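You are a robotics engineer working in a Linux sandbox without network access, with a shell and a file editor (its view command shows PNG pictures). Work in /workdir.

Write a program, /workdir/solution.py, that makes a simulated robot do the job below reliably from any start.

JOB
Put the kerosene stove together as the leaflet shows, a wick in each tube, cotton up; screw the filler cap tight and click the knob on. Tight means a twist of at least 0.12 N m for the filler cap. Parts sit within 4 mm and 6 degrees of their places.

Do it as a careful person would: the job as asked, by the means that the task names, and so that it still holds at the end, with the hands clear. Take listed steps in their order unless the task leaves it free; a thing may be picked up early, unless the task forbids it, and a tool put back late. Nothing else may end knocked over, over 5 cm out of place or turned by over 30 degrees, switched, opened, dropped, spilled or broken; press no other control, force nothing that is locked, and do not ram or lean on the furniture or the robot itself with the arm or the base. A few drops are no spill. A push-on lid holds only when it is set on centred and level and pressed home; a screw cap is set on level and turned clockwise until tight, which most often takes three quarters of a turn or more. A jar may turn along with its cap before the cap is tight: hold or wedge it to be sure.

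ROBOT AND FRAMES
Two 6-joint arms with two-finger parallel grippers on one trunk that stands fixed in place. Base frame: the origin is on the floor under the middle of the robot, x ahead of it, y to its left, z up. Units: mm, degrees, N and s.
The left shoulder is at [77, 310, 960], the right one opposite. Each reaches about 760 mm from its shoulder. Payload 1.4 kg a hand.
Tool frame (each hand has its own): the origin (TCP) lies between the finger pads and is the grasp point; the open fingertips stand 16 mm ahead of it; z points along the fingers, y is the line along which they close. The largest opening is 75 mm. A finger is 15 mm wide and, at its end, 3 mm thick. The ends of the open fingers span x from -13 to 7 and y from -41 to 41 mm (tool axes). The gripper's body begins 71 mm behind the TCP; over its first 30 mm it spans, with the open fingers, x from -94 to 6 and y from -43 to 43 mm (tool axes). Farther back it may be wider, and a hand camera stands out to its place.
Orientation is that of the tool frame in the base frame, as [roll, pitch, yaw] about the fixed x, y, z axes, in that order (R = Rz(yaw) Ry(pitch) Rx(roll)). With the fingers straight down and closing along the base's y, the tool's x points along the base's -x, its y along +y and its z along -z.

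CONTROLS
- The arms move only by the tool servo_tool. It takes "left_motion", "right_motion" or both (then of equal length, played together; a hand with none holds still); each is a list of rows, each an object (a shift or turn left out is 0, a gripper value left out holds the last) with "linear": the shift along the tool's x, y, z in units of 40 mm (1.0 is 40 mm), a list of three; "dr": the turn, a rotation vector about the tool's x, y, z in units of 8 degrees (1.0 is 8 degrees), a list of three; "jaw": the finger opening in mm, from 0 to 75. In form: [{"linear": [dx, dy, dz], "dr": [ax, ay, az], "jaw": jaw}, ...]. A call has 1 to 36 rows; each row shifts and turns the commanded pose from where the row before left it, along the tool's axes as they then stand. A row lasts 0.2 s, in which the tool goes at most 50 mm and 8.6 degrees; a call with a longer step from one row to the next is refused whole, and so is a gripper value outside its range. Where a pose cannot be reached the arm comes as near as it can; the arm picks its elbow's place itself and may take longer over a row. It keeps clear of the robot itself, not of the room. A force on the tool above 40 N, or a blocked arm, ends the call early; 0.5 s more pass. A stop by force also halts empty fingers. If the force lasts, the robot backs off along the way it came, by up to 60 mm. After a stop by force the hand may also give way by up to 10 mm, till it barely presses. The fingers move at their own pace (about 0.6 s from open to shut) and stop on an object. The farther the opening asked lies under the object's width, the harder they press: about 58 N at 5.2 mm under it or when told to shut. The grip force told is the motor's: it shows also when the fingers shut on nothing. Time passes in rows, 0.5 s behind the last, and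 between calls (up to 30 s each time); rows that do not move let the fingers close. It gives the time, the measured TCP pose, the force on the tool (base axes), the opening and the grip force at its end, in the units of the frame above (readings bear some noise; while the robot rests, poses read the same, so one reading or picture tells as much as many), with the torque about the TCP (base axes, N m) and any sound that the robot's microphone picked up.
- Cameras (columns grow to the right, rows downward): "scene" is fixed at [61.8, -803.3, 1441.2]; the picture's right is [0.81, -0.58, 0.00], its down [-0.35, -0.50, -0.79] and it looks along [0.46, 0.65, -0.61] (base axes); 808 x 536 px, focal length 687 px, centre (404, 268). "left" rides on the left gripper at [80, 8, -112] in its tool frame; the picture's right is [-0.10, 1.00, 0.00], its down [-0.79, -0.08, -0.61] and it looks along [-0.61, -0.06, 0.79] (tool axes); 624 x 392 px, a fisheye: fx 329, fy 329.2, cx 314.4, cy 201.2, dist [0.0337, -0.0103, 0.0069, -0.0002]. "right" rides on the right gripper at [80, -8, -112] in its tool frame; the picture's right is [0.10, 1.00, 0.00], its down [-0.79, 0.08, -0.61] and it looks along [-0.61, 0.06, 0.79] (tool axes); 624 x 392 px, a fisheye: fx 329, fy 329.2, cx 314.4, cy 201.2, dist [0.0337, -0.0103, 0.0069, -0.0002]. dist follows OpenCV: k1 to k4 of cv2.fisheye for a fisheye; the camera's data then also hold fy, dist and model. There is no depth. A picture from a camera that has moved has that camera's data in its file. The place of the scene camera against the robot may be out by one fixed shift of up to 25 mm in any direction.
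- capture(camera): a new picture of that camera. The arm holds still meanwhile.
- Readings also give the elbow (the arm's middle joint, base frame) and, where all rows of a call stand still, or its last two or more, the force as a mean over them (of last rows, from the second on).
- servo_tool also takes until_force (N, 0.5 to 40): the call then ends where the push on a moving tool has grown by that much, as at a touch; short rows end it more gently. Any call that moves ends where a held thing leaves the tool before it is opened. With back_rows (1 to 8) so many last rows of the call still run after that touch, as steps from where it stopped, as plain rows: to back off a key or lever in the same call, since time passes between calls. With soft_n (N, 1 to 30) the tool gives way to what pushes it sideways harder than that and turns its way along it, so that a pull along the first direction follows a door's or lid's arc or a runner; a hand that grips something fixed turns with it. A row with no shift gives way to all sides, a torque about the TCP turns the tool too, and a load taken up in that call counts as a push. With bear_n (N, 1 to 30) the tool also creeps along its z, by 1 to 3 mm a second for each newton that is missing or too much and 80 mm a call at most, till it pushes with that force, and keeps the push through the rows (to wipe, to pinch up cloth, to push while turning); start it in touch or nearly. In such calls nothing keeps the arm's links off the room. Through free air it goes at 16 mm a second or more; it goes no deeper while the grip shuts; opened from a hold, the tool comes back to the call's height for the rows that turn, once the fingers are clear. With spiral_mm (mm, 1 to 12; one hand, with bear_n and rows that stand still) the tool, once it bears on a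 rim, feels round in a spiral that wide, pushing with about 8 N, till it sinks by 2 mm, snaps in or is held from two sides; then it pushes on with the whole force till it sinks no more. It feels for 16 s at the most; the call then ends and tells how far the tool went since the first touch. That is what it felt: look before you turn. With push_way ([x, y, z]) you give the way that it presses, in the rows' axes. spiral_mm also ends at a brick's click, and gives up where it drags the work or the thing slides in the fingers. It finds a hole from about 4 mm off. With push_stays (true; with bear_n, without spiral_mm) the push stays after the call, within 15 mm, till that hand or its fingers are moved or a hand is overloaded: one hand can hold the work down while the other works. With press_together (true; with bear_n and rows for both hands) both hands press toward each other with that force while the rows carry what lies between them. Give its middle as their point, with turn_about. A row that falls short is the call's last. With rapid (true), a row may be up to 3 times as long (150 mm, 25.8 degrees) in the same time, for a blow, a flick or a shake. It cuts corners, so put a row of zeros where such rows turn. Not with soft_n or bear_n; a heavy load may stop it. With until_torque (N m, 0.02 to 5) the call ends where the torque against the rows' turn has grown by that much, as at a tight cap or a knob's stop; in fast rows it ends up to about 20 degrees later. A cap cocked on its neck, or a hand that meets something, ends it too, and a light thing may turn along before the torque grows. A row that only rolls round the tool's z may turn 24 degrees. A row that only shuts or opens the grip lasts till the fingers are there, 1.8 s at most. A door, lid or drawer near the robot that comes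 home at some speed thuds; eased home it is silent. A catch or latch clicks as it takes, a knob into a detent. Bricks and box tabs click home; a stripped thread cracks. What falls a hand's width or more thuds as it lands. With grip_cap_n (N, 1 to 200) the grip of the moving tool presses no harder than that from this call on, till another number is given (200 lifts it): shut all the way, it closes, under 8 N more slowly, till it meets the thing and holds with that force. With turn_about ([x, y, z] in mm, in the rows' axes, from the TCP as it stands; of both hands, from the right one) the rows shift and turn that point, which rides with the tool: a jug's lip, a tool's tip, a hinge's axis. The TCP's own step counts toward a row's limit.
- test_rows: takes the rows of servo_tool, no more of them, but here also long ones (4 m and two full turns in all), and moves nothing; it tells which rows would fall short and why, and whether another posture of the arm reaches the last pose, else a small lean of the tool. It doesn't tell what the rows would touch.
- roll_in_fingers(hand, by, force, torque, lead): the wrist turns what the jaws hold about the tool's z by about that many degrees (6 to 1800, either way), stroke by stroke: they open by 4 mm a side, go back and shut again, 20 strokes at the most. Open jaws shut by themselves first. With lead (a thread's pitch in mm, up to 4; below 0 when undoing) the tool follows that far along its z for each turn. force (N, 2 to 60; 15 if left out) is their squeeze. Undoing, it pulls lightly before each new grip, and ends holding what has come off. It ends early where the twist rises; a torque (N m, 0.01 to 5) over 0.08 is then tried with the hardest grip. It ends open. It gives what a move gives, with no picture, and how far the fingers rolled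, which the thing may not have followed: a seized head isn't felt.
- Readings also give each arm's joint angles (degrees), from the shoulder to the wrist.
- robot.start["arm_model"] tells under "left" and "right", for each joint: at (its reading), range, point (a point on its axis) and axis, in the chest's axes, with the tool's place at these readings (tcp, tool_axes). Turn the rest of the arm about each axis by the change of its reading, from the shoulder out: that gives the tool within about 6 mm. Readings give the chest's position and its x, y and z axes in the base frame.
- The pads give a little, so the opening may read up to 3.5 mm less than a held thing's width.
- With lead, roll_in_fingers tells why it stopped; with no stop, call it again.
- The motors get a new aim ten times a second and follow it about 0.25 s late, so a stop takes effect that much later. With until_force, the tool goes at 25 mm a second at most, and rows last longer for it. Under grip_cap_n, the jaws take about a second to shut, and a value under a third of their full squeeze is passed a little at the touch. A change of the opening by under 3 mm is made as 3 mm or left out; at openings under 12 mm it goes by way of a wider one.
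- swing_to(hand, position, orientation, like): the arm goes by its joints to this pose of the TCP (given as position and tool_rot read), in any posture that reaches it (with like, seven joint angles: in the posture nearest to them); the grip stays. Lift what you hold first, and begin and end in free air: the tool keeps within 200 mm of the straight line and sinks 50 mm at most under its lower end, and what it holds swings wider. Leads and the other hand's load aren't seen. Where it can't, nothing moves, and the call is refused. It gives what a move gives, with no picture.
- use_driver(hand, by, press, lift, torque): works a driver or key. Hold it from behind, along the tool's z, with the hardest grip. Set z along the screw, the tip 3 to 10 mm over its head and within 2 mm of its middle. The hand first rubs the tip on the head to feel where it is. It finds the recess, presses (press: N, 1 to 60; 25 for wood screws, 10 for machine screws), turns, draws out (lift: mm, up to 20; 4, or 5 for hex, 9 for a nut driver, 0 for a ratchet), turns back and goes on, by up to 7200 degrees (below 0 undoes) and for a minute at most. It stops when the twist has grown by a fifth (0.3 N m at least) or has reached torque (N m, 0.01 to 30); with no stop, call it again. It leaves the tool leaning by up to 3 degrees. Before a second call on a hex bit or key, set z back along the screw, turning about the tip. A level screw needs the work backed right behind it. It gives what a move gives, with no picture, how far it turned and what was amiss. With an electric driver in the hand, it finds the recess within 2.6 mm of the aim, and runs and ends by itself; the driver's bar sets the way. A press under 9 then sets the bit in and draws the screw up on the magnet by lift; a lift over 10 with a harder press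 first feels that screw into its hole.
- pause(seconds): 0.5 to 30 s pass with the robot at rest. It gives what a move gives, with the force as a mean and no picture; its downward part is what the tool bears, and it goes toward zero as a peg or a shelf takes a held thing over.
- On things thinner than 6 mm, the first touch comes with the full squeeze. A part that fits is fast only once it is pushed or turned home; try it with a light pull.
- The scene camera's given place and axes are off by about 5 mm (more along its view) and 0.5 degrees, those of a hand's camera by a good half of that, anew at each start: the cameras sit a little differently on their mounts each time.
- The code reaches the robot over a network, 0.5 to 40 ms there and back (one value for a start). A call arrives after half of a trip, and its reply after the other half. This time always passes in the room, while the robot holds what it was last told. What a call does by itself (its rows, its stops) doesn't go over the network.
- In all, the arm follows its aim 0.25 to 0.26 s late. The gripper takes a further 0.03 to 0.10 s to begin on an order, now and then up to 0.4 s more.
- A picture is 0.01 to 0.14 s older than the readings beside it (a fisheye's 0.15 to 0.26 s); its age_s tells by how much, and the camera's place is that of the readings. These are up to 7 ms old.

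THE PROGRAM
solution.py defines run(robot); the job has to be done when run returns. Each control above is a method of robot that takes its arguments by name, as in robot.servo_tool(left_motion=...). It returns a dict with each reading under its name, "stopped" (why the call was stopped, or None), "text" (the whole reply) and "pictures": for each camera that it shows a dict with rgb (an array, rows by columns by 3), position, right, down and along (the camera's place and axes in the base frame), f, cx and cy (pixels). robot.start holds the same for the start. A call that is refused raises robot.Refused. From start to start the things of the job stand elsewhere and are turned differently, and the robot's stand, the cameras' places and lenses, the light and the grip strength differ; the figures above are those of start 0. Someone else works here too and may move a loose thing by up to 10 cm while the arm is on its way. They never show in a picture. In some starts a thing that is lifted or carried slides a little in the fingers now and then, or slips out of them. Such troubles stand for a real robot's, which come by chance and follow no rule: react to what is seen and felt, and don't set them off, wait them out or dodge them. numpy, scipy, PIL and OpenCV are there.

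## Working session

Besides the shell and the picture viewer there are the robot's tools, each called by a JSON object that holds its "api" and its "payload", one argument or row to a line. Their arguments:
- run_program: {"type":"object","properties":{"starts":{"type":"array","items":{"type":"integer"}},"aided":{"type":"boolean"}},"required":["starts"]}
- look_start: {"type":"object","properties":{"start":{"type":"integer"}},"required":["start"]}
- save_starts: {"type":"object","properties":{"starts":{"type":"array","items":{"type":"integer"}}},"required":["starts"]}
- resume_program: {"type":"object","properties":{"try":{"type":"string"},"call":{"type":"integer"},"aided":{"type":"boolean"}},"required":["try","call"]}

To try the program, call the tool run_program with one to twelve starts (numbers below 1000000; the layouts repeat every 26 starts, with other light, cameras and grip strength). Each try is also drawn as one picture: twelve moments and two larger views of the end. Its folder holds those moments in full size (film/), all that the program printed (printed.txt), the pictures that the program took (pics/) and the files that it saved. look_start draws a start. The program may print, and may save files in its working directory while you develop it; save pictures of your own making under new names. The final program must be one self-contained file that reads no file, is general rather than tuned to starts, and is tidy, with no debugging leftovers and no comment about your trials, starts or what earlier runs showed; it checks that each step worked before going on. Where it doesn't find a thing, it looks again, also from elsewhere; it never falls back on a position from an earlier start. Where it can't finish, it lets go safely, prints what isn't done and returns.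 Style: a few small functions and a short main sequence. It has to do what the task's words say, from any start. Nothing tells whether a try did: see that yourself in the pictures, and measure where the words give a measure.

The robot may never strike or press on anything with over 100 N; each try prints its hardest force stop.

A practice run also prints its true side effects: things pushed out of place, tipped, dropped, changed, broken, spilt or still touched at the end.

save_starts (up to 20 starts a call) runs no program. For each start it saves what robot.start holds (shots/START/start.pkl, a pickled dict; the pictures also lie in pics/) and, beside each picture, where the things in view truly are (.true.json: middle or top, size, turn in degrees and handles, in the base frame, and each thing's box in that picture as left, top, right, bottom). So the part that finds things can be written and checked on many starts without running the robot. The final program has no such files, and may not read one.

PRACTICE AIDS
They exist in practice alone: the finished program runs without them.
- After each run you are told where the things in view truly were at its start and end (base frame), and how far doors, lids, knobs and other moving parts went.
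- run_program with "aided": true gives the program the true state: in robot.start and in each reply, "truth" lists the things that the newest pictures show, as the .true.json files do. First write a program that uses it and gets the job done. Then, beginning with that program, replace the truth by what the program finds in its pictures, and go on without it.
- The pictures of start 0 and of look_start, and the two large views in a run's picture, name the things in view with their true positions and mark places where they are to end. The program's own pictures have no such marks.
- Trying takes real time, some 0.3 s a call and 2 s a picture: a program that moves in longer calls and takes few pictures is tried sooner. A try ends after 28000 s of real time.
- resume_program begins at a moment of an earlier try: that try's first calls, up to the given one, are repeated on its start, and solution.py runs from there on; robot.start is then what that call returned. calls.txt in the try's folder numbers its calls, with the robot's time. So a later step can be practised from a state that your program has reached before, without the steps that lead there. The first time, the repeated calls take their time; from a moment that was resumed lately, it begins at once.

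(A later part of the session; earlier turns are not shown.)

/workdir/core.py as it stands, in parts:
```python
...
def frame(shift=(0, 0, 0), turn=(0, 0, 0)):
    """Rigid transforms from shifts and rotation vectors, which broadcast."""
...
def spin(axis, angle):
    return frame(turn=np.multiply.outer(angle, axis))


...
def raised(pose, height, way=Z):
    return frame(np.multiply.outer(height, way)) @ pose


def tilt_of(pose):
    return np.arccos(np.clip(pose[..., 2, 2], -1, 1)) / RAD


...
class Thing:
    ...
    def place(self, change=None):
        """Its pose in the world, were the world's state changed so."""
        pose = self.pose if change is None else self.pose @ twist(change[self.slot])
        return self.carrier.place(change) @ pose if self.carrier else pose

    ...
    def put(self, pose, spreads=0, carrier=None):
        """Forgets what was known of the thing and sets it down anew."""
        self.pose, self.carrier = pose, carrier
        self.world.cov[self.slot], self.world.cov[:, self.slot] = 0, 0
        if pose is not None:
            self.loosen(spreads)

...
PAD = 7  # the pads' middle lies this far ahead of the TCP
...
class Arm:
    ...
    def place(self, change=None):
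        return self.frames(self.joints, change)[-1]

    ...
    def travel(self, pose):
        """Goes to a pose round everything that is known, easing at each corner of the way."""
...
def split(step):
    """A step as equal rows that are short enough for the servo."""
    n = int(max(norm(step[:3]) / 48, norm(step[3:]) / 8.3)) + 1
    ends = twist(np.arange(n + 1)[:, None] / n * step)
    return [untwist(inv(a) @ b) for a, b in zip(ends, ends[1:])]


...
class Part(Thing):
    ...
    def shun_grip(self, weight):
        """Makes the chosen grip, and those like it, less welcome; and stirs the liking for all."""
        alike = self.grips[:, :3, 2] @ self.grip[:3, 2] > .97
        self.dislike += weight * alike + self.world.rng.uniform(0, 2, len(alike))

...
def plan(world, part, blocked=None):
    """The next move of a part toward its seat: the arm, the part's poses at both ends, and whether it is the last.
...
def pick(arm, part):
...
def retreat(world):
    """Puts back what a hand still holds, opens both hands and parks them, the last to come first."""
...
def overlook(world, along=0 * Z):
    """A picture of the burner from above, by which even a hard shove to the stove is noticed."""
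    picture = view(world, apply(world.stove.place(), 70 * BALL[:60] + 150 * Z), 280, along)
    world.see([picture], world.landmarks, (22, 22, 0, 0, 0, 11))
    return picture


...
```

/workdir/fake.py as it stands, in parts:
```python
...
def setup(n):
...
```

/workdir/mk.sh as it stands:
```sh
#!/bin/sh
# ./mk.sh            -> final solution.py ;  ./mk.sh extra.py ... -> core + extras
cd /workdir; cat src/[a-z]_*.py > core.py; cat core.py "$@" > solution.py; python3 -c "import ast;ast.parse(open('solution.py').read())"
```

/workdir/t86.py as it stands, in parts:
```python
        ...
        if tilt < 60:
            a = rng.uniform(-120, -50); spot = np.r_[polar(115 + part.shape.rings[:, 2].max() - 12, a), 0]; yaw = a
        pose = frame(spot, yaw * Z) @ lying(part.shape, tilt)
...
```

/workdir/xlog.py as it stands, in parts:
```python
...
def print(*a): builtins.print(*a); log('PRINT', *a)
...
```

```bash
cd /workdir && cat src/e_arm.py src/d_world.py; cat fake.py
```

```text
# ---------------------------------------------------------------- arms

LINKS = ((0, 0, 0), (20, 0, 0), (0, 0, 264), (245, 0, 60), (74, 0, 0), (0, 0, 0))
AXES = np.array([Z, Y, Y, Y, Z, X])
FLANGE = frame((166.4, 0, -44), 90 * Y)
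LIMITS = np.array([(-140, -88, -66, -88, -88, -118), (140, 118, 85, 88, 88, 118)])
LEVERS = np.array([7, 7, 6, 4, 3, 2])  # mm that the hand moves for a degree of each joint
STIFFNESS = np.array([80, 80, 80, 10, 10, 10]) * 1000 * RAD  # N mm a degree
FRICTION = .28  # degrees by which a joint trails its command
SAG = np.array([[8], [1.5]])  # the most that a command is shifted and turned to make up for a miss
SHAKE = FRICTION * np.array([2, -2, 1.7, -1.7, 1.4, -1.4, 1, -1, .6, -.6, 0])
PARKED = 35, -15, 5, 82, 0, 0
WAVES = 30
PAD = 7  # the pads' middle lies this far ahead of the TCP
OPEN, SHUT = 75, .3
FAR = 50.
FINGER_SKIN = bunches(np.r_[FINGERS[1].skin(9), [p for p in FINGERS[1].skin(4) if p[2] > -8]]).reshape(-1, 3)


class Arm:
    """One arm with its gripper and camera. Its joints' errors are learnt from the pictures."""

    def __init__(self, robot, world, side):
        self.robot, self.world, self.side = robot, world, side
        model = robot.start['arm_model'][side]['point']
        self.root = frame(np.add(robot.start['chest position'], (*model[0][:2], model[1][2])))
        self.waves, self.phases = world.rng.normal(0, 1 / 55, (6, WAVES)), world.rng.uniform(0, 7, WAVES)
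        self.slot = world.reserve(np.tile(np.r_[.15, 1.3, np.full(WAVES, .7 * np.sqrt(2 / WAVES))], 6))
        self.camera = Thing(world, CAMERA, None, self, (1.5, 1.5, 3, .2, .2, .2))
        self.fingers = [Thing(world, FINGERS[k], None, self) for k in (1, -1)]
        self.limbs = [Thing(world, shape, None, world.stand) for shape in LIMBS]
        self.body = [self.camera, *self.fingers, *self.limbs, Thing(world, HAND, frame(), self)]
        for thing in self.body:
            thing.berth = 15
        self.read(robot.start)
        self.order, self.jaw, self.load, self.sag = self.reading, OPEN, None, np.zeros((2, 3))
        data = robot.start['pictures'][side]
        mount = frame(data['position'])
        mount[:3, :3] = np.c_[data['right'], data['down'], data['along']]
        self.camera.pose = twist(untwist(inv(self.reading) @ mount))
        self.skin = bunches(np.r_[HAND.skin(12), apply(self.camera.pose, CAMERA.skin(10))])
        world.mover = self

    def other(self):
        return self.world.arms[self is self.world.arms[0]]

    def read(self, reply):
        turn = Rotation.from_euler('xyz', reply[self.side + '_tool_rot'], degrees=True)
        self.reading = frame(reply[self.side + '_position'], turn.as_rotvec(degrees=True))
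        self.reply, self.width, self.joints = reply, reply[self.side + '_gripper_width'], self.solve(self.reading)
        self.fingers[0].pose, self.fingers[1].pose = frame(np.outer((.5, -.5), self.width * Y))
        for limb, joint, slant in zip(self.limbs, self.chain(self.joints)[1:], (0, np.arctan2(245, 60) / RAD, 90, 0)):
            limb.pose = joint @ spin(Y, slant)

    def chain(self, joints):
        """Frames of the six joints and of the tool, in the robot's frame."""
        frames = [self.root]
        for link, axis, angle in zip(LINKS, AXES, np.moveaxis(joints, -1, 0)):
            frames.append(frames[-1] @ frame(link, np.multiply.outer(angle, axis)))
        return np.array(np.broadcast_arrays(*frames[1:], frames[-1] @ FLANGE))

    def solve(self, pose):
        """Joint angles for poses in the robot's frame; out of reach, the elbow comes out straight."""
        wrist = inv(self.root) @ pose @ inv(FLANGE)
        x, y, z = np.moveaxis(wrist[..., :3, 3], -1, 0)
        swing = np.arctan2(y, x) / RAD
        m = spin(Z, -swing) @ wrist
        dip = np.arctan2(-m[..., 2, 0], m[..., 0, 0])
        out, up = np.hypot(x, y) - 74 * np.cos(dip) - 20, z + 74 * np.sin(dip)
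        upper, fore = 264, np.hypot(245, 60)
        bend = np.arccos(np.clip((out ** 2 + up ** 2 - upper ** 2 - fore ** 2) / (2 * upper * fore), -1, 1))
        lift = np.arctan2(out, up) - np.arctan2(fore * np.sin(bend), upper + fore * np.cos(bend))
        elbow = bend - np.arctan2(245, 60)
        return np.stack([swing * RAD, lift, elbow, dip - lift - elbow, np.arcsin(np.clip(m[..., 1, 0], -1, 1)),
                         np.arctan2(-m[..., 1, 2], m[..., 1, 1])], -1) / RAD

    def error_terms(self, joints):
        """Each joint's error is a passing part, a fixed one and smooth waves over the posture."""
        waves = np.cos(joints @ self.waves + self.phases)
        return np.concatenate([np.ones(waves.shape[:-1] + (2,)), waves], -1)

    def error(self, joints, change=None):
        weights = self.world.state[self.slot] + (0 if change is None else change[self.slot])
        return self.error_terms(joints) @ weights.reshape(6, -1).T

    def frames(self, joints, change=None):
        """Where the joints and the tool truly are in the world at these readings."""
        return self.world.stand.place(change) @ self.chain(joints + self.error(joints, change))

    def place(self, change=None):
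        return self.frames(self.joints, change)[-1]

    def gain(self):
        rows = self.world.stand.gain()
        moves = np.array([adjoint(f)[:, 3:] @ axis for f, axis in zip(self.frames(self.joints), AXES)])
        rows[:, self.slot] = np.kron(moves.T, self.error_terms(self.joints))
        return rows

    def joints_for(self, pose):
        """The joint readings at which the tool truly has these poses in the world."""
        true = self.solve(inv(self.world.stand.pose) @ pose)
        return true - self.error(true - self.error(true))

    def slack(self, joints):
        return np.minimum(joints - LIMITS[0], LIMITS[1] - joints).min(-1)

    def clearance(self, joints, jaw, load=None, skip=(), easy=()):
        """The least gap around the arm, its hand and the bunched points of a load, at each posture."""
        frames = self.frames(joints)
        links = [frames[k, :, :3, 3] * (1 - t) + frames[k + 1, :, :3, 3] * t
                 for k, count in ((2, BUNCH - 5), (3, 4)) for t in np.linspace(0, 1, count)]
        points = [np.stack(links, 1), apply(frames[4], 65 * Z[None]), apply(frames[-1], self.skin.reshape(-1, 3))]
        points += [apply(frames[-1] @ frame(np.multiply.outer(jaw / 2, side * Y)), FINGER_SKIN * (1, side, 1))
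                   for side in (1, -1)]
        points += [] if load is None else [apply(frames[-1], load.reshape(-1, 3))]
        points = np.concatenate(points, 1).reshape(len(joints), -1, BUNCH, 3)
        radii = np.r_[42, [1] * len(self.skin), [0] * (points.shape[1] - len(self.skin) - 1)]
        return self.world.clearance(points, radii, [*self.body, self.load, *skip], easy)

    def bend(self, joints, push=0):
        """How far the command must lead the soft joints to bear the load and to press straight down."""
        frames = self.chain(joints)
        axes, origins = np.einsum('j...ik,jk->...ji', frames[:-1, ..., :3, :3], AXES), frames[:-1, ..., :3, 3]
        forces = [(PAD * Z, -push)]
        if self.load:
            forces.append((apply(self.load.pose, self.load.shape.middle)[0], self.load.weight))
        return sum((np.cross(apply(frames[-1], at[None]) - np.moveaxis(origins, 0, -2), Z) * axes).sum(-1)
                   * np.asarray(force)[..., None] for at, force in forces) / STIFFNESS

    def send(self, joints, rest=2, **options):
        """Commands postures, one a row."""
        poses = self.chain(np.reshape(joints, (-1, 6)))[-1]
        poses = [self.order, *poses @ twist((self.sag @ poses[:, :3, :3]).reshape(-1, 6))]
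        steps = [untwist(inv(a) @ b) for a, b in zip(poses, poses[1:])]
        steps = [row for step in steps for row in split(step)] + [np.zeros(6)] * rest
        rows = [{'linear': (s[:3] / 40).tolist(), 'dr': (s[3:] / 8).tolist(), 'jaw': float(self.jaw)} for s in steps]
        for motion in batches(rows, 36):
            before = self.joints
            self.read(self.robot.servo_tool(**{self.side + '_motion': motion}, **options))
            self.drift(abs(self.joints - before))
            self.world.clicked |= any(sound in self.reply['text'] for sound in ('snap', 'click'))
            if self.reply['stopped'] or 'short by' in self.reply['text']:
                lead = 0 if self.reply['stopped'] else self.bend(self.joints)
                self.order, self.sag = self.chain(self.joints + lead)[-1], 0 * self.sag
                raise Trouble(f'the {self.side} arm was stopped: {self.reply["stopped"] or "out of reach"}')
        self.order = poses[-1]

    def drift(self, travel):
        """Lets the passing part of each joint's error fade and be renewed as the joints move."""
        world, k = self.world, np.arange(self.slot.start, self.slot.stop, WAVES + 2)
        keep = np.exp(-.03 - travel / 3 - travel.sum() / 100)
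        world.state[k] *= keep
        world.cov[k] *= keep[:, None]
        world.cov[:, k] *= keep
        world.cov[k, k] += .15 ** 2 * (1 - keep ** 2)

    def route(self, goal):
        """A chain of postures to the goal that keeps clear of everything, by two random trees that meet.

        The margin is wide at first, and narrows as the search goes on."""
        ends, rng = np.array([self.joints, goal]), self.world.rng
        load = self.load and bunches(apply(self.load.pose, self.load.shape.skin(8)))
        room = self.clearance(ends, self.jaw, load) - 1.5

        def clear(a, b):
            joints = np.linspace(a, b, int(norm((b - a) * LEVERS) / 12) + 2)
            need = np.minimum(margin, (room + .05 * norm((joints[:, None] - ends) * LEVERS, axis=2)).min(1))
            return all((self.clearance(joints[k], self.jaw, load) >= need[k]).all()
                       for k in (np.s_[::-5], np.s_[:]))
        trees = [[ends[0]]], [[ends[1]]]
        for k in range(2000):
            own, other, margin = trees[k % 2], trees[1 - k % 2], max(18, 32 - k / 10)
            branch, size = own[rng.integers(len(own))], rng.uniform(.3, 1) * min(120 + 3 * k, 200)
            if k:
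                pose = self.chain(branch[-1] + (other[0][0] - branch[-1]) * rng.uniform(0, .8) ** 3)[-1]
                node = self.solve(frame(rng.normal((-.2, 0, .8), .2 + min(k, 80) / 200) * size) @ pose
                                  @ frame(turn=rng.normal(0, min(k, 80) / 1000, 3) * size))
                if self.slack(node) < 2 or not clear(branch[-1], node):
                    continue
                branch = branch + [node]
                own.append(branch)
            rest = min(other, key=lambda way: norm((way[-1] - branch[-1]) * LEVERS))
            if clear(branch[-1], rest[-1]):
                nodes = (branch + rest[::-1])[::1 - k % 2 * 2]
                for i in range(len(nodes)):
                    del nodes[i + 1:next((j for j in range(len(nodes) - 1, i + 1, -1) if clear(nodes[i], nodes[j])), 0)]
                return nodes
        raise Trouble(f'no clear way for the {self.side} arm')

    def travel(self, pose):
        """Goes to a pose round everything that is known, easing at each corner of the way."""
        corners, joints, self.world.mover = self.route(self.joints_for(pose)), [], self
        for a, b in zip(corners, corners[1:]):
            ends = self.chain(np.linspace(a, b, 9))[-1]
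            steps = np.abs([untwist(inv(p) @ q) for p, q in zip(ends, ends[1:])])
            n = int(12 * max(norm(steps[:, :3], axis=1).max() / (22 if self.load else 38),
                             norm(steps[:, 3:], axis=1).max() / 7)) + 1
            t = np.arange(1, n + 1)[:, None] / n
            joints += [*a + (b - a) * t * t * (3 - 2 * t)]
        self.sag = 0 * self.sag
        self.glide(np.array(joints))

    def glide(self, joints, push=0, **options):
        """Runs through postures, allowing for the joints' give and friction."""
        way = np.tanh(np.diff(joints, axis=0, prepend=[self.joints]) / .03)
        self.send(joints + self.bend(joints, push) + FRICTION * way, **options)

    def slide(self, pose, speed=10, **options):
        """Goes straight to a nearby pose."""
        step = untwist(inv(self.place()) @ pose)
        n = int(max(norm(step[:3]) / speed, norm(step[3:]) / 5)) + 1
        self.glide(self.joints_for(self.place() @ twist(np.arange(1, n + 1)[:, None] / n * step)), **options)

    def settle(self, pose, within=.8):
        """Shakes the joints through their friction onto a pose that is already near."""
        goal = self.joints_for(pose)
        for k in range(4):
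            if norm((self.place() - pose)[:3, 3] * (1, 1, .3)) < within:
                break
            miss = untwist(inv(self.reading) @ self.chain(goal)[-1]).reshape(2, 3) @ self.reading[:3, :3].T
            self.sag = np.clip(self.sag + .5 * (k > 0) * miss, -SAG, SAG)
            self.send(goal + self.bend(goal) + np.outer(SHAKE, np.sign(goal - self.joints)))

    def grip(self, jaw, force=200):
        self.jaw = jaw
        self.send([], rest=6, grip_cap_n=force)

    def pose_at(self, posture):
        """The tool's pose for a posture of the left arm, which the right one mirrors."""
        return self.frames(np.multiply(posture, (np.sign(self.root[1, 3]), 1, 1, 1, 1, 1)))[-1]

    def park(self):
        if norm((self.place() - self.pose_at(PARKED))[:3, 3]) > 40:
            self.travel(self.pose_at(PARKED))

    def look(self):
        return Picture(self.robot.capture(camera=self.side)['pictures'][self.side], self.camera)

    def glance(self):
        """Takes a picture, and learns from it where the hand and the stove are."""
        world, picture = self.world, self.look()
        world.stove.loosen((.2, .2, 0, 0, 0, .1))
        world.see([picture], world.landmarks, (8, 8, 0, 0, 0, 4))
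        return picture


def split(step):
    """A step as equal rows that are short enough for the servo."""
    n = int(max(norm(step[:3]) / 48, norm(step[3:]) / 8.3)) + 1
    ends = twist(np.arange(n + 1)[:, None] / n * step)
    return [untwist(inv(a) @ b) for a, b in zip(ends, ends[1:])]


# ---------------------------------------------------------------- what is known of the room

class Thing:
    """A rigid body, posed in the frame of whatever carries it. While it is not found, its pose is None.

    The arms keep farther from it by its berth."""

    def __init__(self, world, shape, pose=None, carrier=None, spreads=np.zeros(6), berth=0):
        self.world, self.shape, self.pose, self.carrier, self.berth = world, shape, pose, carrier, berth
        self.slot = world.reserve(spreads)
        world.things.append(self)

    def place(self, change=None):
        """Its pose in the world, were the world's state changed so."""
        pose = self.pose if change is None else self.pose @ twist(change[self.slot])
        return self.carrier.place(change) @ pose if self.carrier else pose

    def gain(self):
        """How it moves in the world as the state changes."""
        rows = self.carrier.gain() if self.carrier else np.zeros((6, len(self.world.state)))
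        rows[:, self.slot] += adjoint(self.place())
        return rows

    def doubt(self, other):
        """Spreads of its pose against another thing or an arm, in that one's axes."""
        rows = adjoint(inv(other.place())) @ (self.gain() - other.gain())
        return np.sqrt(abs(np.diag(rows @ self.world.cov @ rows.T)))

    def middle(self):
        return apply(self.place(), self.shape.middle)[0]

    def put(self, pose, spreads=0, carrier=None):
        """Forgets what was known of the thing and sets it down anew."""
        self.pose, self.carrier = pose, carrier
        self.world.cov[self.slot], self.world.cov[:, self.slot] = 0, 0
        if pose is not None:
            self.loosen(spreads)

    def loosen(self, spreads):
        """Allows for a shift and turn in the carrier's axes, about the pads that hold it or its middle."""
        pivot = PAD * Z if isinstance(self.carrier, Arm) else apply(self.pose, self.shape.middle)[0]
        root = adjoint(inv(self.pose) @ frame(pivot)) * spreads
        self.world.cov[self.slot, self.slot] += root @ root.T


class World:
    """A Kalman filter over the poses of all things, the robot's stand and the errors of its arms."""

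    def __init__(self):
        self.state, self.cov = np.zeros(0), np.zeros((0, 0))
        self.things, self.parts, self.arms, self.mover, self.clicked = [], [], [], None, False
        self.rng = np.random.default_rng(0)
        self.stand, self.stove = Thing(self, STAND, berth=12), Thing(self, STOVE)
        self.board, self.table = (Thing(self, shape, frame(), berth=-2) for shape in (BOARD, TABLE))
        self.rack, self.leaflet = Thing(self, RACK, frame()), Thing(self, LEAFLET, frame())
        self.landmarks = [self.stove, self.board, self.rack]

    def reserve(self, spreads):
        n, k = len(self.state), len(spreads)
        self.state, self.cov = np.pad(self.state, (0, k)), np.pad(self.cov, (0, k))
        self.cov[n:, n:] = np.diag(np.square(spreads))
        return slice(n, n + k)

    def found(self, skip=()):
        return [thing for thing in self.things if thing.pose is not None and thing not in skip]

    def moving(self):
        return [thing for arm in self.arms for thing in arm.body]

    def view(self, camera, change=None):
        """Poses in the camera's frame, were the state changed so."""
        to_camera = inv(camera.place(change))
        return {thing: to_camera @ thing.place(change) for thing in self.found((camera,))}

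    def match(self, picture, things, search=True):
        """Fits the things' outlines to the picture. Gives the fitted contour; nothing is learnt yet."""
        eye = picture.camera.gain()
        rows = np.concatenate([adjoint(inv(thing.place())) @ (thing.gain() - eye) for thing in things])
        sizes, ways = np.linalg.eigh(rows @ self.cov @ rows.T)
        gain = self.cov @ rows.T @ (ways[:, sizes > 1e-6] / np.sqrt(sizes[sizes > 1e-6]))
        moves, x = (rows @ gain).reshape(len(things), 6, -1), np.zeros(gain.shape[1])
        for reach in (None, 7, 4, 2)[not search:]:
            contour = Contour(picture, self.view(picture.camera, gain @ x), things, 3 if reach else 4)
            shift = moves[contour.owner].transpose(0, 2, 1) @ contour.shift
            if reach:
                x, cov = contour.refine(shift, x, reach)
            else:
                x = contour.search(shift, x, self.rng)
        contour.change, contour.learnt = gain @ x, gain @ (np.eye(len(x)) - cov) @ gain.T
        contour.quality, contour.surprise = contour.found.sum() / (np.where(contour.clear, 1, .7).sum() + 3), x @ x
        return contour

    def learn(self, contour):
        self.state, self.cov = self.state + contour.change, self.cov - contour.learnt
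        for thing in self.found():
            thing.pose = thing.pose @ twist(self.state[thing.slot])
            self.state[thing.slot] = 0

    def see(self, pictures, things, jolt=None, leaps=(UPRIGHT,)):
        """Learns where the things are, and gives how well each picture shows them.

        Guesses compete: the things are just where they were thought to be, or near there, or the first has made
        one of these leaps and been jolted by such spreads. The last is believed only on good evidence."""
        before, outcomes = (self.state, self.cov, [thing.pose for thing in self.things]), []
        guesses = [(.02, False, 0, UPRIGHT), (0, True, 0, UPRIGHT)]
        for doubt, search, spreads, leap in guesses + [(.12, True, jolt, leap) for leap in leaps if jolt]:
            self.recall(*before)
            things[0].pose = leap @ things[0].pose
            things[0].loosen(spreads)
            contours = []
            for picture in pictures:
                contours.append(self.match(picture, things, search))
                if contours[-1].quality > (.35 if len(contours[-1].found) < 150 else .25):
                    self.learn(contours[-1])
            worth = np.mean([contour.quality - .01 * contour.surprise for contour in contours]) - doubt
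            if leap is UPRIGHT or worth > .38:
                outcomes.append((worth, contours, (self.state, self.cov, [thing.pose for thing in self.things])))
        _, contours, after = max(outcomes, key=lambda outcome: outcome[0])
        self.recall(*after)
        return [contour.quality for contour in contours]

    def recall(self, state, cov, poses):
        self.state, self.cov = state.copy(), cov.copy()
        for thing, pose in zip(self.things, poses):
            thing.pose = pose

    def clearance(self, points, radii=0, skip=(), easy=()):
        """The least gap, up to FAR, round each set of bunches of balls. Easy things may be passed closely."""
        gaps, radii = np.full(len(points), FAR), np.broadcast_to(radii, points.shape[1])
        reach = norm(points - points[:, :, :1], axis=3).max(2)
        for thing in self.found(skip):
            away = norm(points[:, :, 0] - thing.middle(), axis=2) - thing.shape.radius - thing.berth
            i, j = np.nonzero(away - reach - radii < gaps[:, None])
            scale, margin = (4, thing.berth + 2) if thing in easy else (1, thing.berth)
            for count in (1, BUNCH):
                own = apply(inv(thing.place()), points[i, j, :count].reshape(-1, 3))
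                gap = thing.shape.distance(own).reshape(-1, count).min(1) - radii[j] - margin
                np.minimum.at(gaps, i, gap * scale)
                i, j = np.array([i, j])[:, (gap - reach[i, j]) * scale < gaps[i]]
        return gaps


"""ideal offline robot without vision: checks planning on all layouts.  python3 fake.py 0 1 2 ..."""
import sys, pickle, json, time, os
import core
from core import *
np.set_printoptions(precision=1, suppress=True, linewidth=200)
class Fake:
    Refused = RuntimeError
    def __init__(s, n):
        s.start = pickle.load(open(f'shots/{n}/start.pkl', 'rb')); s.r = {k: v for k, v in s.start.items() if k != 'pictures'}; s.n = 0; s.want = 0
        s.pose = {h: frame(s.r[h + '_position'], Rotation.from_euler('xyz', s.r[h + '_tool_rot'], degrees=True).as_rotvec(degrees=True)) for h in ('left', 'right')}
        s.truth = {}
        for c in ('scene', 'left', 'right'):
            for t in json.load(open(f'shots/{n}/pics/000_{c}.true.json'))['things']: s.truth[t['name'] + (str(t['centre'][1]) if 'wick' in t['name'] else '')] = t
    def servo_tool(s, **k):
        s.n += 1
        for h in ('left', 'right'):
            for row in k.get(h + '_motion', ()):
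                s.pose[h] = s.pose[h] @ frame(np.multiply(row['linear'], 40), np.multiply(row['dr'], 8)); s.r[h + '_gripper_width'] = max(row['jaw'], s.want)
            s.r[h + '_position'] = s.pose[h][:3, 3]; s.r[h + '_tool_rot'] = Rotation.from_matrix(s.pose[h][:3, :3]).as_euler('xyz', degrees=True)
        return dict(s.r, stopped=None, text='snap')
core.Arm.glance = core.Arm.look = lambda a: None; core.World.see = lambda *a, **k: [1.]; core.patch = lambda *a: (1, 1)
core.turned_round = lambda *a: False; core.Arm.bend = lambda a, j, *r, **k: 0 * j; core.FRICTION = 0
def lean_of(T): return f'({np.arctan2(-T[0,1],T[1,1])/RAD:.0f},{np.arctan2(-T[2,0],-T[2,2])/RAD:.0f})'
_plan = core.plan; _on = core.onlookers
def plan_(world, part, *a):
    t = time.time(); r0 = _plan(world, part, *a)
    if not r0: return print(' none', end='')
    r = (r0[0], part.grip, *r0[1:]); world.arms[0].robot.want = part.width
    if VERB or not part.name.startswith('wick'): print(f' {part.name.split()[0]}:{r[0].side[0]}{lean_of(r[2] @ r[1])}{lean_of(r[3] @ r[1])}' + ('' if r[4] else '*' + str(r[3][:2, 3].round())) + 'E' * int(abs(r[1][2, 1]) > .7) + (f'[{time.time() - t:.0f}s]' if time.time() - t > 3 else '') + '~' * (part.play < 10), end='')
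    return r0
def on_(*a):
    r = _on(*a)
    if len(r) < 2: print('!blind', end='')
    return r
core.plan = plan_; core.onlookers = on_; VERB = os.environ.get('V')
def setup(n):
    robot = Fake(n); T = robot.truth; wk = [t['centre'] for k, t in T.items() if 'wick' in k]
    sx = wk[0][0] + 160; sy = [y for y in range(-180, 21, 50) if all(abs((c[1] - y - 69) % 38) < 1 and 0 <= c[1] - y - 69 < 270 for c in wk)][0]; S = np.array([sx, sy, 752.])
    world = World(); world.stand.put(frame(-S)); world.stove.put(frame())
    world.arms = [Arm(robot, world, s) for s in ('left', 'right')]
    cap, knob, wicks, *rest = stove_parts(world)
    for wick, cup in zip(wicks, CUPS): wick.put(frame((*cup, 0)))
    for part in (cap, knob, *rest):
        key = {'sleeve': part.name.split()[0]}.get(part.name.split()[-1], part.name.split()[-1]); t = [t for k, t in T.items() if key in k][0]
        if 5 < t['tilt'] < 45: part.put([p for p in resting(part.shape, (np.array(t['centre']) - S) * (1, 1, 0), frame()) if tilt_of(p) > 3][0])
        else: part.put(frame(np.array(t['centre']) - S, (t['yaw'] + 90 * (key == 'support')) * Z) @ spin(Y, t['tilt']) @ frame(-part.shape.middle))
    if os.environ.get('FLIP'): knob.put(frame(knob.middle()) @ spin(Z, 180) @ frame(-knob.middle()) @ knob.pose)
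    for arm in sorted(world.arms, key=lambda arm: -abs(arm.reading[1, 3])): arm.travel(arm.pose_at((-20, -12, 2, 84, 0, 0)))
    return robot, world, [cap, knob, *wicks, *rest]
if __name__ == '__main__':
    only = os.environ.get('P')
    for n in sys.argv[1:]:
        t0 = time.time(); print(n, end=':'); robot, world, parts = setup(n)
        for part in parts:
            if only and not any(o in part.name for o in only.split(',')):
                if os.environ.get('STOP') and parts.index(part) > 1: break
                part.put(part.seat, 0, part.base); continue
            try:
                for _ in range(4):
                    if part.carrier is not part.base: core.move(world, part)
                if part is parts[0]: a, ang = plan_strokes(world, part); g = part.grip; print(f' turn:{a.side[0]}{lean_of(part.place() @ g)}{ang}z{(g @ frame(PAD * Z))[2, 3]:.0f}', end=''); robot.r.update(left_wrist_torque=[0, 0, 1], right_wrist_torque=[0, 0, 1]); part.put(frame((*NECK, 84))); core.tighten(world, part)
                if part is parts[1]: world.clicked = True; robot.want = 0; core.press(world, part)
            except Trouble as e:
                print(f' ##{part.name}: {e}', end=''); part.put(part.seat, 0, part.base)
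                for a in world.arms: a.load = None
        print(f' | {time.time() - t0:.0f}s {robot.n} calls', flush=True)
```

```bash
cd /workdir && sed -i '1s/.*/import sys, time, faulthandler; faulthandler.dump_traceback_later(int(__import__("os").environ.get("T", 60)), exit=True)/' t86.py && (OMP_NUM_THREADS=1 T=40 python3 t86.py 2 21,outer,28 2>&1 | tail -15 & OMP_NUM_THREADS=1 T=40 python3 t86.py 1 14,heat,40 2>&1 | tail -15; wait)
```

```text
14,heat,40 S [435. -80.] at [ 102.1 -138.5] yaw 126 gap 1: heat:r(-21,22)(-38,55)*[   5. -265.][21s] heat:r(-18,30)(50,30) | 25s
Timeout (0:00:40)!
Thread 0x00007fa545919780 (most recent call first):
  File "/workdir/core.py", line 213 in skin
  File "/workdir/t86.py", line 16 in <module>
```

```bash
cd /workdir && sed -i 's/polar(115 + part.shape.rings\[:, 2\].max() - 12, a)/polar(115 + part.shape.rings[:, 2].max() + rng.uniform(-15, 25), a)/' t86.py && (OMP_NUM_THREADS=1 T=200 python3 t86.py 2 21,outer,28 3,outer,90 7,outer,90 11,outer,90 2>&1 | tail -15 & OMP_NUM_THREADS=1 V=1 timeout 250 python3 fake.py 0 14 22 2>&1 | tail -15; wait)
```

```text
21,outer,28 S [ 485. -130.] at [ -70.4 -161.3] yaw 66 gap -7: outer:r(58,53)(40,25) | 4s
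3,outer,90 S [535. -30.] at [   7.6 -328.7] yaw 20 gap 34: none heat:r(30,37)(-21,45)*[-118. -191.][5s] none heat:r(19,15)(33,15)*[-105. -177.][5s] none heat:r(33,15)(34,15)*[-100. -175.][8s] none heat:r(34,15)(27,15)*[-111. -186.][4s] none heat:r(27,15)(37,15)*[-100. -175.][7s] | 41s
7,outer,90 S [535. -30.] at [ -96.8 -225.4] yaw 22 gap 2: none none ##no grip for the outer sleeve | 6s
11,outer,90 S [435. -80.] at [-125.5 -274.8] yaw 61 gap 50: outer:r(-119,-55)(40,35) | 3s
0: filler:r(51,15)(-20,15)[11s] turn:r(80,45)120z12 knob:r(-77,24)(-90,-65)[6s] wick:r(70,35)(20,35)[9s] wick:r(70,35)(20,35)[8s] wick:r(60,35)(30,35)[7s] wick:r(70,30)(20,30)[8s] wick:r(60,35)(50,35)[6s] wick:r(60,40)(-40,40)[6s] wick:r(60,35)(20,35)[6s] wick:r(60,40)(-10,40)[6s] inner:r(-28,35)(20,35) flame:r(31,30)(20,30) outer:r(-57,40)(40,40) heat:r(14,45)(50,45) pan:r(30,40)(30,40) | 109s 237 calls
```

```bash
cd /workdir && cat t75.py; awk 'length > 120' solution.py | wc -l; diff -r src src_047 | head -250
```

```text
import sys, time
from fake import *
import core
for n in sys.argv[1:]:
    t0 = time.time(); print(n, end=':'); robot, world, parts = setup(n)
    spreader = [p for p in parts if 'spreader' in p.name][0]
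    for part in parts[:parts.index(spreader)]: part.put(part.seat, 0, part.base)
    for part in parts[parts.index(spreader):]:
        try:
            core.install(world, part)
            t = time.time(); c = robot.n
            core.install(world, spreader, core.inspect)
            a = world.mover; cam = a.camera.place()
            v = cam[:3, 3] - spreader.middle()
            print(f' <insp {a.side[0]} d{norm(v):.0f} slant{np.degrees(np.arccos(v[2]/norm(v))):.0f} {time.time()-t:.1f}s>', end='')
        except Trouble as e:
            print(f' ##{part.name}: {e}', end=''); part.put(part.seat, 0, part.base)
    core.retreat(world)
    print(f' | {time.time() - t0:.0f}s {robot.n} calls', flush=True)
0
diff -r src/a_math.py src_047/a_math.py
36,38d35
< UPRIGHT = frame()
< 
< 
90,91c87,88
< def raised(pose, height, way=Z):
<     return frame(np.multiply.outer(height, way)) @ pose
---
> def raised(pose, height):
>     return frame(np.multiply.outer(height, Z)) @ pose
diff -r src/d_world.py src_047/d_world.py
99c99
<     def see(self, pictures, things, jolt=None, leaps=(UPRIGHT,)):
---
>     def see(self, pictures, things, jolt=None):
102,103c102,103
<         Guesses compete: the things are just where they were thought to be, or near there, or the first has made
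<         one of these leaps and been jolted by such spreads. The last is believed only on good evidence."""
---
>         Three guesses compete: the things are just where they were thought to be, or near there, or the first
>         has been jolted by such spreads. The last is believed only on good evidence."""
105,106c105
<         guesses = [(.02, False, 0, UPRIGHT), (0, True, 0, UPRIGHT)]
<         for doubt, search, spreads, leap in guesses + [(.12, True, jolt, leap) for leap in leaps if jolt]:
---
>         for doubt, search, spreads in ((.02, False, 0), (0, True, 0), (.12, True, jolt))[:2 + (jolt is not None)]:
108d106
<             things[0].pose = leap @ things[0].pose
116,117c114
<             if leap is UPRIGHT or worth > .38:
<                 outcomes.append((worth, contours, (self.state, self.cov, [thing.pose for thing in self.things])))
---
>             outcomes.append((worth, contours, (self.state, self.cov, [thing.pose for thing in self.things])))
diff -r src/e_parts.py src_047/e_parts.py
2a3
> UPRIGHT = frame()
8,9c9,10
< def lying(shape, tilt=90):
<     return frame(np.sin(tilt * RAD) * np.array((-shape.middle[2], 0, shape.rings[:, 2].max())), tilt * Y)
---
> def lying(shape):
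>     return frame((-shape.middle[2], 0, shape.rings[:, 2].max()), 90 * Y)
35d35
<         self.choose(0)
46,54d45
<     def shun_grip(self, weight):
<         """Makes the chosen grip, and those like it, less welcome; and stirs the liking for all."""
<         alike = self.grips[:, :3, 2] @ self.grip[:3, 2] > .97
<         self.dislike += weight * alike + self.world.rng.uniform(0, 2, len(alike))
< 
<     def access(self, pose):
<         """The side from which the hand comes: above, or the mouth of a sleeve that is held by its wall."""
<         return pose[..., :3, 2] if self.shape in (OUTER, SHIELD) else Z
< 
72,77d62
<     def fall(self):
<         """Loses a part that has left the hand. A sleeve may now lie, or lean on something."""
<         self.lose()
<         if self.shape in (INNER, OUTER, SHIELD):
<             self.rests = (UPRIGHT, *[lying(self.shape, tilt) for tilt in (90, 20, 40)])
< 
79c64
<         """The inner sleeve looks the same from both ends. It lies as it last did, or as toppled off the board."""
---
>         """A sleeve looks the same from both ends. It is taken to lie as it last did, or as toppled off the board."""
81c66
<         if self.shape is INNER and tilt_of(self.pose) > 60 and self.pose[:3, 2] @ way < 0:
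---
>         if self.shape in (INNER, OUTER, SHIELD) and tilt_of(self.pose) > 45 and self.pose[:3, 2] @ way < 0:
106,107d90
<     for sleeve in (outer, shield):
<         sleeve.spins = np.r_[ROUND, ROUND @ flipped(sleeve.shape)]
diff -r src/f_find.py src_047/f_find.py
83c83
<     tipped = 5 < tilt_of(pose) < 60
---
>     tipped = 5 < tilt_of(pose) < 45
93c93
<         yaws = range(0, 360, 30) if abs(tilt_of(rest) - 90) < 80 else range(0, 360 // len(part.spins), 20)
---
>         yaws = range(0, 360, 30) if abs(tilt_of(rest) - 90) < 45 else range(0, 360 // len(part.spins), 20)
101c101
<         fits.append((value - .04 * (5 < tilt_of(pose) < 60), proof, fit))
---
>         fits.append((value - .04 * (5 < tilt_of(pose) < 45), proof, fit))
114c114
<     turned = bool(proofs[1] > max(proofs[0], 0) + 3)
---
>     turned = bool(proofs[1] > proofs[0] + 3)
diff -r src/g_plan.py src_047/g_plan.py
6,8c6,8
< def strain(arm, tools, rise, jaw, skip=(), easy=(), least=2, way=Z):
<     """How awkward it is to come from this way straight onto each of these tool poses; infinite if it can't be done."""
<     joints = arm.joints_for(np.array([raised(tools, h, way) for h in np.linspace(0, rise, 4 if rise else 1)]))
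---
> def strain(arm, tools, rise, jaw, skip=(), easy=(), least=2):
>     """How awkward it is to come straight down onto each of these tool poses; infinite if it can't be done."""
>     joints = arm.joints_for(np.array([raised(tools, h) for h in np.linspace(0, rise, 4 if rise else 1)]))
47,55d46
< def pick_costs(arm, part, tools, jaws):
<     """Costs of taking a part with these tool poses: it may be hidden, glare from straight above, or share the jaws."""
<     world, eyes = arm.world, (tools @ arm.camera.pose)[:, :3, 3]
<     between = apply(tools, np.multiply.outer(np.outer(jaws, np.linspace(-.5, .5, BUNCH)), Y) + 12 * Z)
<     others = world.clearance(between[:, None], 0, [part, *set(world.things) - set(world.parts)])
<     glare = unit(eyes - part.middle())[:, 2] > (.95 if part.shape is KNOB else 1)
<     return 30 * hidden(part, eyes - 15 * Z) + 8 * glare + np.where(others < 2, np.inf, 0)
< 
< 
62d52
<     ways = np.broadcast_to(part.access(pose @ part.spins[:, None]), (*ok.shape, 3))
65,68c55,57
<                       jaw[ok], arm.other().body, (part, world.board, world.table), way=ways[ok])
<     ok = np.isfinite(cost)
<     if not seated and ok.any():
<         cost[ok] += pick_costs(arm, part, tools[ok], jaw[ok])
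---
>                       jaw[ok], arm.other().body, (part, world.board, world.table))
>     if not seated:
>         cost[ok] += 30 * hidden(part, (tools[ok] @ arm.camera.pose)[:, :3, 3] - 15 * Z)
diff -r src/h_move.py src_047/h_move.py
4d3
< SWINGS = frame(PAD * Z) @ spin(Y, np.arange(-90, 91, 15)) @ frame(-PAD * Z)  # how a load may turn between the pads
10c9
<     world, was, loose, way = arm.world, part.middle(), not part.lodged(), part.access(part.place())
---
>     world, was, loose = arm.world, part.middle(), not part.lodged()
13c12
<     arm.travel(raised(part.place() @ part.grip, HOVER, way))
---
>     arm.travel(raised(part.place() @ part.grip, HOVER))
23c22
<         goal = raised(part.place() @ part.grip, height, way)
---
>         goal = raised(part.place() @ part.grip, height)
30,32c29,30
<     """Draws the open hand straight back off a part that has to be looked for again."""
<     way = part.access(part.place())
<     rise = (part.place() @ part.grip - arm.place())[:3, 3] @ way + HOVER
---
>     """Draws the open hand straight up off a part that has to be looked for again."""
>     rise = (part.place() @ part.grip)[2, 3] + HOVER - arm.place()[2, 3]
35c33
<     arm.slide(raised(arm.place(), rise, way))
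---
>     arm.slide(raised(arm.place(), rise))
51c49
<         part.fall()
---
>         part.lose()
57c55
<     """Looks how the part sits in the hand. A heavy one that shows badly may have swung round."""
---
>     """Looks how the part sits in the hand."""
62,63c60
<     if max(world.see(pictures, [part], SLIP)) < .55 and part.weight >= 1:
<         world.see(pictures, [part], (8, .3, 8, 1, 8, 1), SWINGS)
---
>     world.see(pictures, [part], SLIP)
95a93
>     seat = seats[seat_costs(arm, part, seats).argmin()]
104,109c102
<     for _ in range(3):
<         seat = seats[seat_costs(arm, part, seats).argmin()]
<         arm.travel(aim(top) @ inv(part.pose))
<         examine([arm], part)
<         if tilt_of(part.place()) < 12:
<             break
---
>     arm.travel(aim(top) @ inv(part.pose))
138c131
<     arm.slide(raised(arm.place(), HOVER, part.access(part.place())))
---
>     arm.slide(raised(arm.place(), HOVER))
145,146c138
<     with suppress(Trouble):  # the very spot does not matter
<         line_up([arm], part, partial(raised, goal, 19), 1)
---
>     line_up([arm], part, partial(raised, goal, 19), 1)
154,164c146,151
<     """Sets the load down as it was; if it has slid too far for that, in another pose or with the hand as it was."""
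<     world, skin = arm.world, part.shape.skin(8)
<     stations = [part.source, *[pose for rest in part.rests[:2] for pose in way_stations(world, part, rest, None)]]
<     goals = np.concatenate([pose @ part.spins for pose in stations])
<     costs = strain(arm, goals @ inv(part.pose), HOVER, part.width + PLAY, arm.other().body, (world.board, world.table),
<                    -3, part.access(goals)) + 30 * (np.arange(len(goals)) > 0)
<     if np.isfinite(costs.min()):
<         return set_down(arm, part, goals[costs.argmin()])
<     goal = part.source @ part.grip @ part.pose
<     set_down(arm, part, raised(goal, max(0, apply(part.source, skin)[:, 2].min() - apply(goal, skin)[:, 2].min())))
<     part.fall()
---
>     """Sets the load down as it was or, if it has slid so that this is out of reach, with the hand as it was."""
>     tool, skip = part.source @ inv(part.pose), [*arm.other().body, arm.world.board, arm.world.table]
>     if np.isfinite(strain(arm, tool[None], HOVER, part.width + PLAY, skip, least=-3)):
>         return set_down(arm, part, part.source)
>     set_down(arm, part, part.source @ part.grip @ part.pose)
>     part.lose()
214c201
<             part.fall()
---
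>             part.lose()
diff -r src/i_main.py src_047/i_main.py
69,75d68
< def overlook(world, along=0 * Z):
<     """A picture of the burner from above, by which even a hard shove to the stove is noticed."""
<     picture = view(world, apply(world.stove.place(), 70 * BALL[:60] + 150 * Z), 280, along)
<     world.see([picture], world.landmarks, (22, 22, 0, 0, 0, 11))
<     return picture
< 
< 
77c70
<     """Makes sure that no knock has thrown the spreader off its sleeve."""
---
>     """Looks from above whether a knock has shoved the stove, or thrown the spreader off its sleeve."""
79c72,74
<         if world.see([overlook(world, along)], [spreader], (3, 3, 2, 3, 3, 0))[0] > .5:
---
>         picture = view(world, spreader.middle() + 70 * BALL[:60] - 20 * Z, 280, along)
>         world.see([picture], world.landmarks, (22, 22, 0, 0, 0, 11))
>         if world.see([picture], [spreader], (3, 3, 2, 3, 3, 0))[0] > .5:
91d85
<                 overlook(world)
99c93
<             part.shun_grip(attempt)
---
>             part.dislike += world.rng.uniform(0, 2, len(part.dislike))
```

```bash
cd /workdir && mkdir -p /tmp/old && cat src_047/[a-z]_*.py > /tmp/old/core.py && cp fake.py /tmp/old/ && ln -sfn /workdir/shots /tmp/old/shots && (cd /tmp/old && OMP_NUM_THREADS=1 V=1 P=filler,knob,"wick 1" timeout 100 python3 fake.py 0); OMP_NUM_THREADS=1 V=1 P=filler,knob,"wick 1" timeout 100 python3 fake.py 0; uptime; ps aux --sort=-%cpu | head -5
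```

```text
0: filler:r(51,15)(-20,15)[10s] turn:r(80,45)120z12 knob:r(-77,24)(-90,-65)[5s] wick:r(70,35)(20,35)[7s] | 33s 67 calls
0: filler:r(51,15)(-20,15)[11s] turn:r(80,45)120z12 knob:r(-77,24)(-90,-65)[5s] wick:r(70,35)(20,35)[6s] | 34s 67 calls
 20:13:50 up 17:38,  0 users,  load average: 0.94, 1.00, 1.00
USER       PID %CPU %MEM    VSZ   RSS TTY      STAT START   TIME COMMAND
root         1  0.5  0.3  66180 13720 ?        S<Ll 02:35   5:22 /process_api --firecracker-init --addr 0.0.0.0:2024 --max-ws-buffer-size 32768 --block-local-connections --log-vsock-port 5002 --control-vsock-port 5001 --listen-vsock-port 2024 --tcp-readiness-only --auth-required
root      9030  0.5  0.0      0     0 ?        I    17:11   0:55 [kdamond.0]
root     11025  0.0  0.0      0     0 ?        I    20:12   0:00 [kworker/0:0-virtio_vsock]
```

```bash
cd /workdir && cat > t87.py <<'EOF'
import sys, time, faulthandler; faulthandler.dump_traceback_later(280, exit=True)
from fake import *
import core
n = sys.argv[1]
for case in sys.argv[2:]:
    key, ang = case.split(','); t0 = time.time(); robot, world, parts = setup(n)
    part = [p for p in parts if key in p.name][0]
    for p in parts[:parts.index(part)]: p.put(p.seat, 0, p.base)
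    print(case, end=':')
    try:
        arm, pose, goal, final = core.plan(world, part)
        part.put(pose, 1); core.pick(arm, part)
        arm.travel(raised(arm.place(), 60))
        part.pose = frame(PAD * Z) @ spin(Y, float(ang)) @ frame(-PAD * Z) @ part.pose
        t1 = time.time(); robot.want = part.width
        _sd = core.set_down
        def sd(a, p, g):
            print(f' down at {(g[:3, 3]).round()} src {p.source[:3, 3].round()} tilt {tilt_of(g):.0f}', end=''); return _sd(a, p, g)
        core.set_down = sd
        core.retreat(world); core.set_down = _sd
        print(f' back {time.time() - t1:.0f}s', 'lost' if part.pose is None else '', end='')
        core.overlook(world); part.shun_grip(1)
    except Trouble as e: print(f' ##{e}', end='')
    print(f' | {time.time() - t0:.0f}s', flush=True)
EOF
(OMP_NUM_THREADS=1 python3 t87.py 3 "wick 1,0" knob,20 inner,45 inner,-45 pan,10 2>&1 | tail -15 & OMP_NUM_THREADS=1 python3 t87.py 14 filler,0 flame,30 outer,-30 heat,30 heat,-60 inner,0 2>&1 | tail -15; wait)
```

```text
filler,0: noneTraceback (most recent call last):
  File "/workdir/t87.py", line 11, in <module>
    arm, pose, goal, final = core.plan(world, part)
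    ^^^^^^^^^^^^^^^^^^^^^^
TypeError: cannot unpack non-iterable NoneType object
wick 1,0: down at [-160.   69.    0.] src [-160.   69.    0.] tilt 0 back 0s  | 9s
knob,20: knob:r(70,65)(105,-25)*[-185.  -58.][97s] down at [-187.    9.   11.] src [-242. -191.   16.] tilt 90 back 1s  | 98s
inner,45: inner:r(-7,35)(30,35)[3s] down at [ -13. -259.   30.] src [   4. -408.    0.] tilt 90 back 0s  | 5s
inner,-45: inner:r(-7,35)(30,35)[3s] down at [ -13. -284.    0.] src [   4. -408.    0.] tilt 0 back 0s  | 4s
pan,10: pan:l(-47,30)(-30,30) down at [ 32. 308.   0.] src [ 32. 308.   0.] tilt 0 back 0s  | 2s
```

```bash
cd /workdir && (OMP_NUM_THREADS=1 python3 t87.py 22 filler,0 flame,30 outer,-30 heat,30 heat,-60 inner,0 2>&1 | tail -15 & (cd /tmp/old && OMP_NUM_THREADS=1 V=1 P=knob timeout 200 python3 fake.py 3); wait)
```

```text
filler,0: filler:r(11,20)(-20,20)[9s] down at [-171.  -55.   -0.] src [-171.  -55.   -0.] tilt 0 back 1s  | 11s
flame,30: flame:r(20,35)(20,35) down at [-115. -165.    0.] src [-115. -165.    0.] tilt 0 back 1s  | 3s
outer,-30: outer:r(-40,40)(50,40) down at [-130. -285.    0.] src [-130. -285.    0.] tilt 0 back 0s  | 3s
heat,30: heat:r(19,45)(50,45) down at [  80. -235.    0.] src [  80. -235.    0.] tilt 0 back 0s  | 2s
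heat,-60: heat:r(19,45)(50,45) down at [ -93. -256.    0.] src [  80. -235.    0.] tilt 0 back 0s  | 1s
inner,0: inner:r(7,50)(140,-40)*[-160.    5.][9s] down at [  52. -488.   17.] src [  52. -488.   17.] tilt 90 back 0s  | 10s
3: knob:r(70,65)(105,-25)*[-185.  -58.][74s] knob:r(-75,-25)(70,65)[5s] | 82s 37 calls
```

```bash
cd /workdir && ./mk.sh && awk 'length > 120' solution.py | wc -l && grep -c "truth\|open(" solution.py; cp -r src src_048; python3 -m pyflakes solution.py 2>&1 | head
```

```text
0
0
python3.13: No module named pyflakes
```

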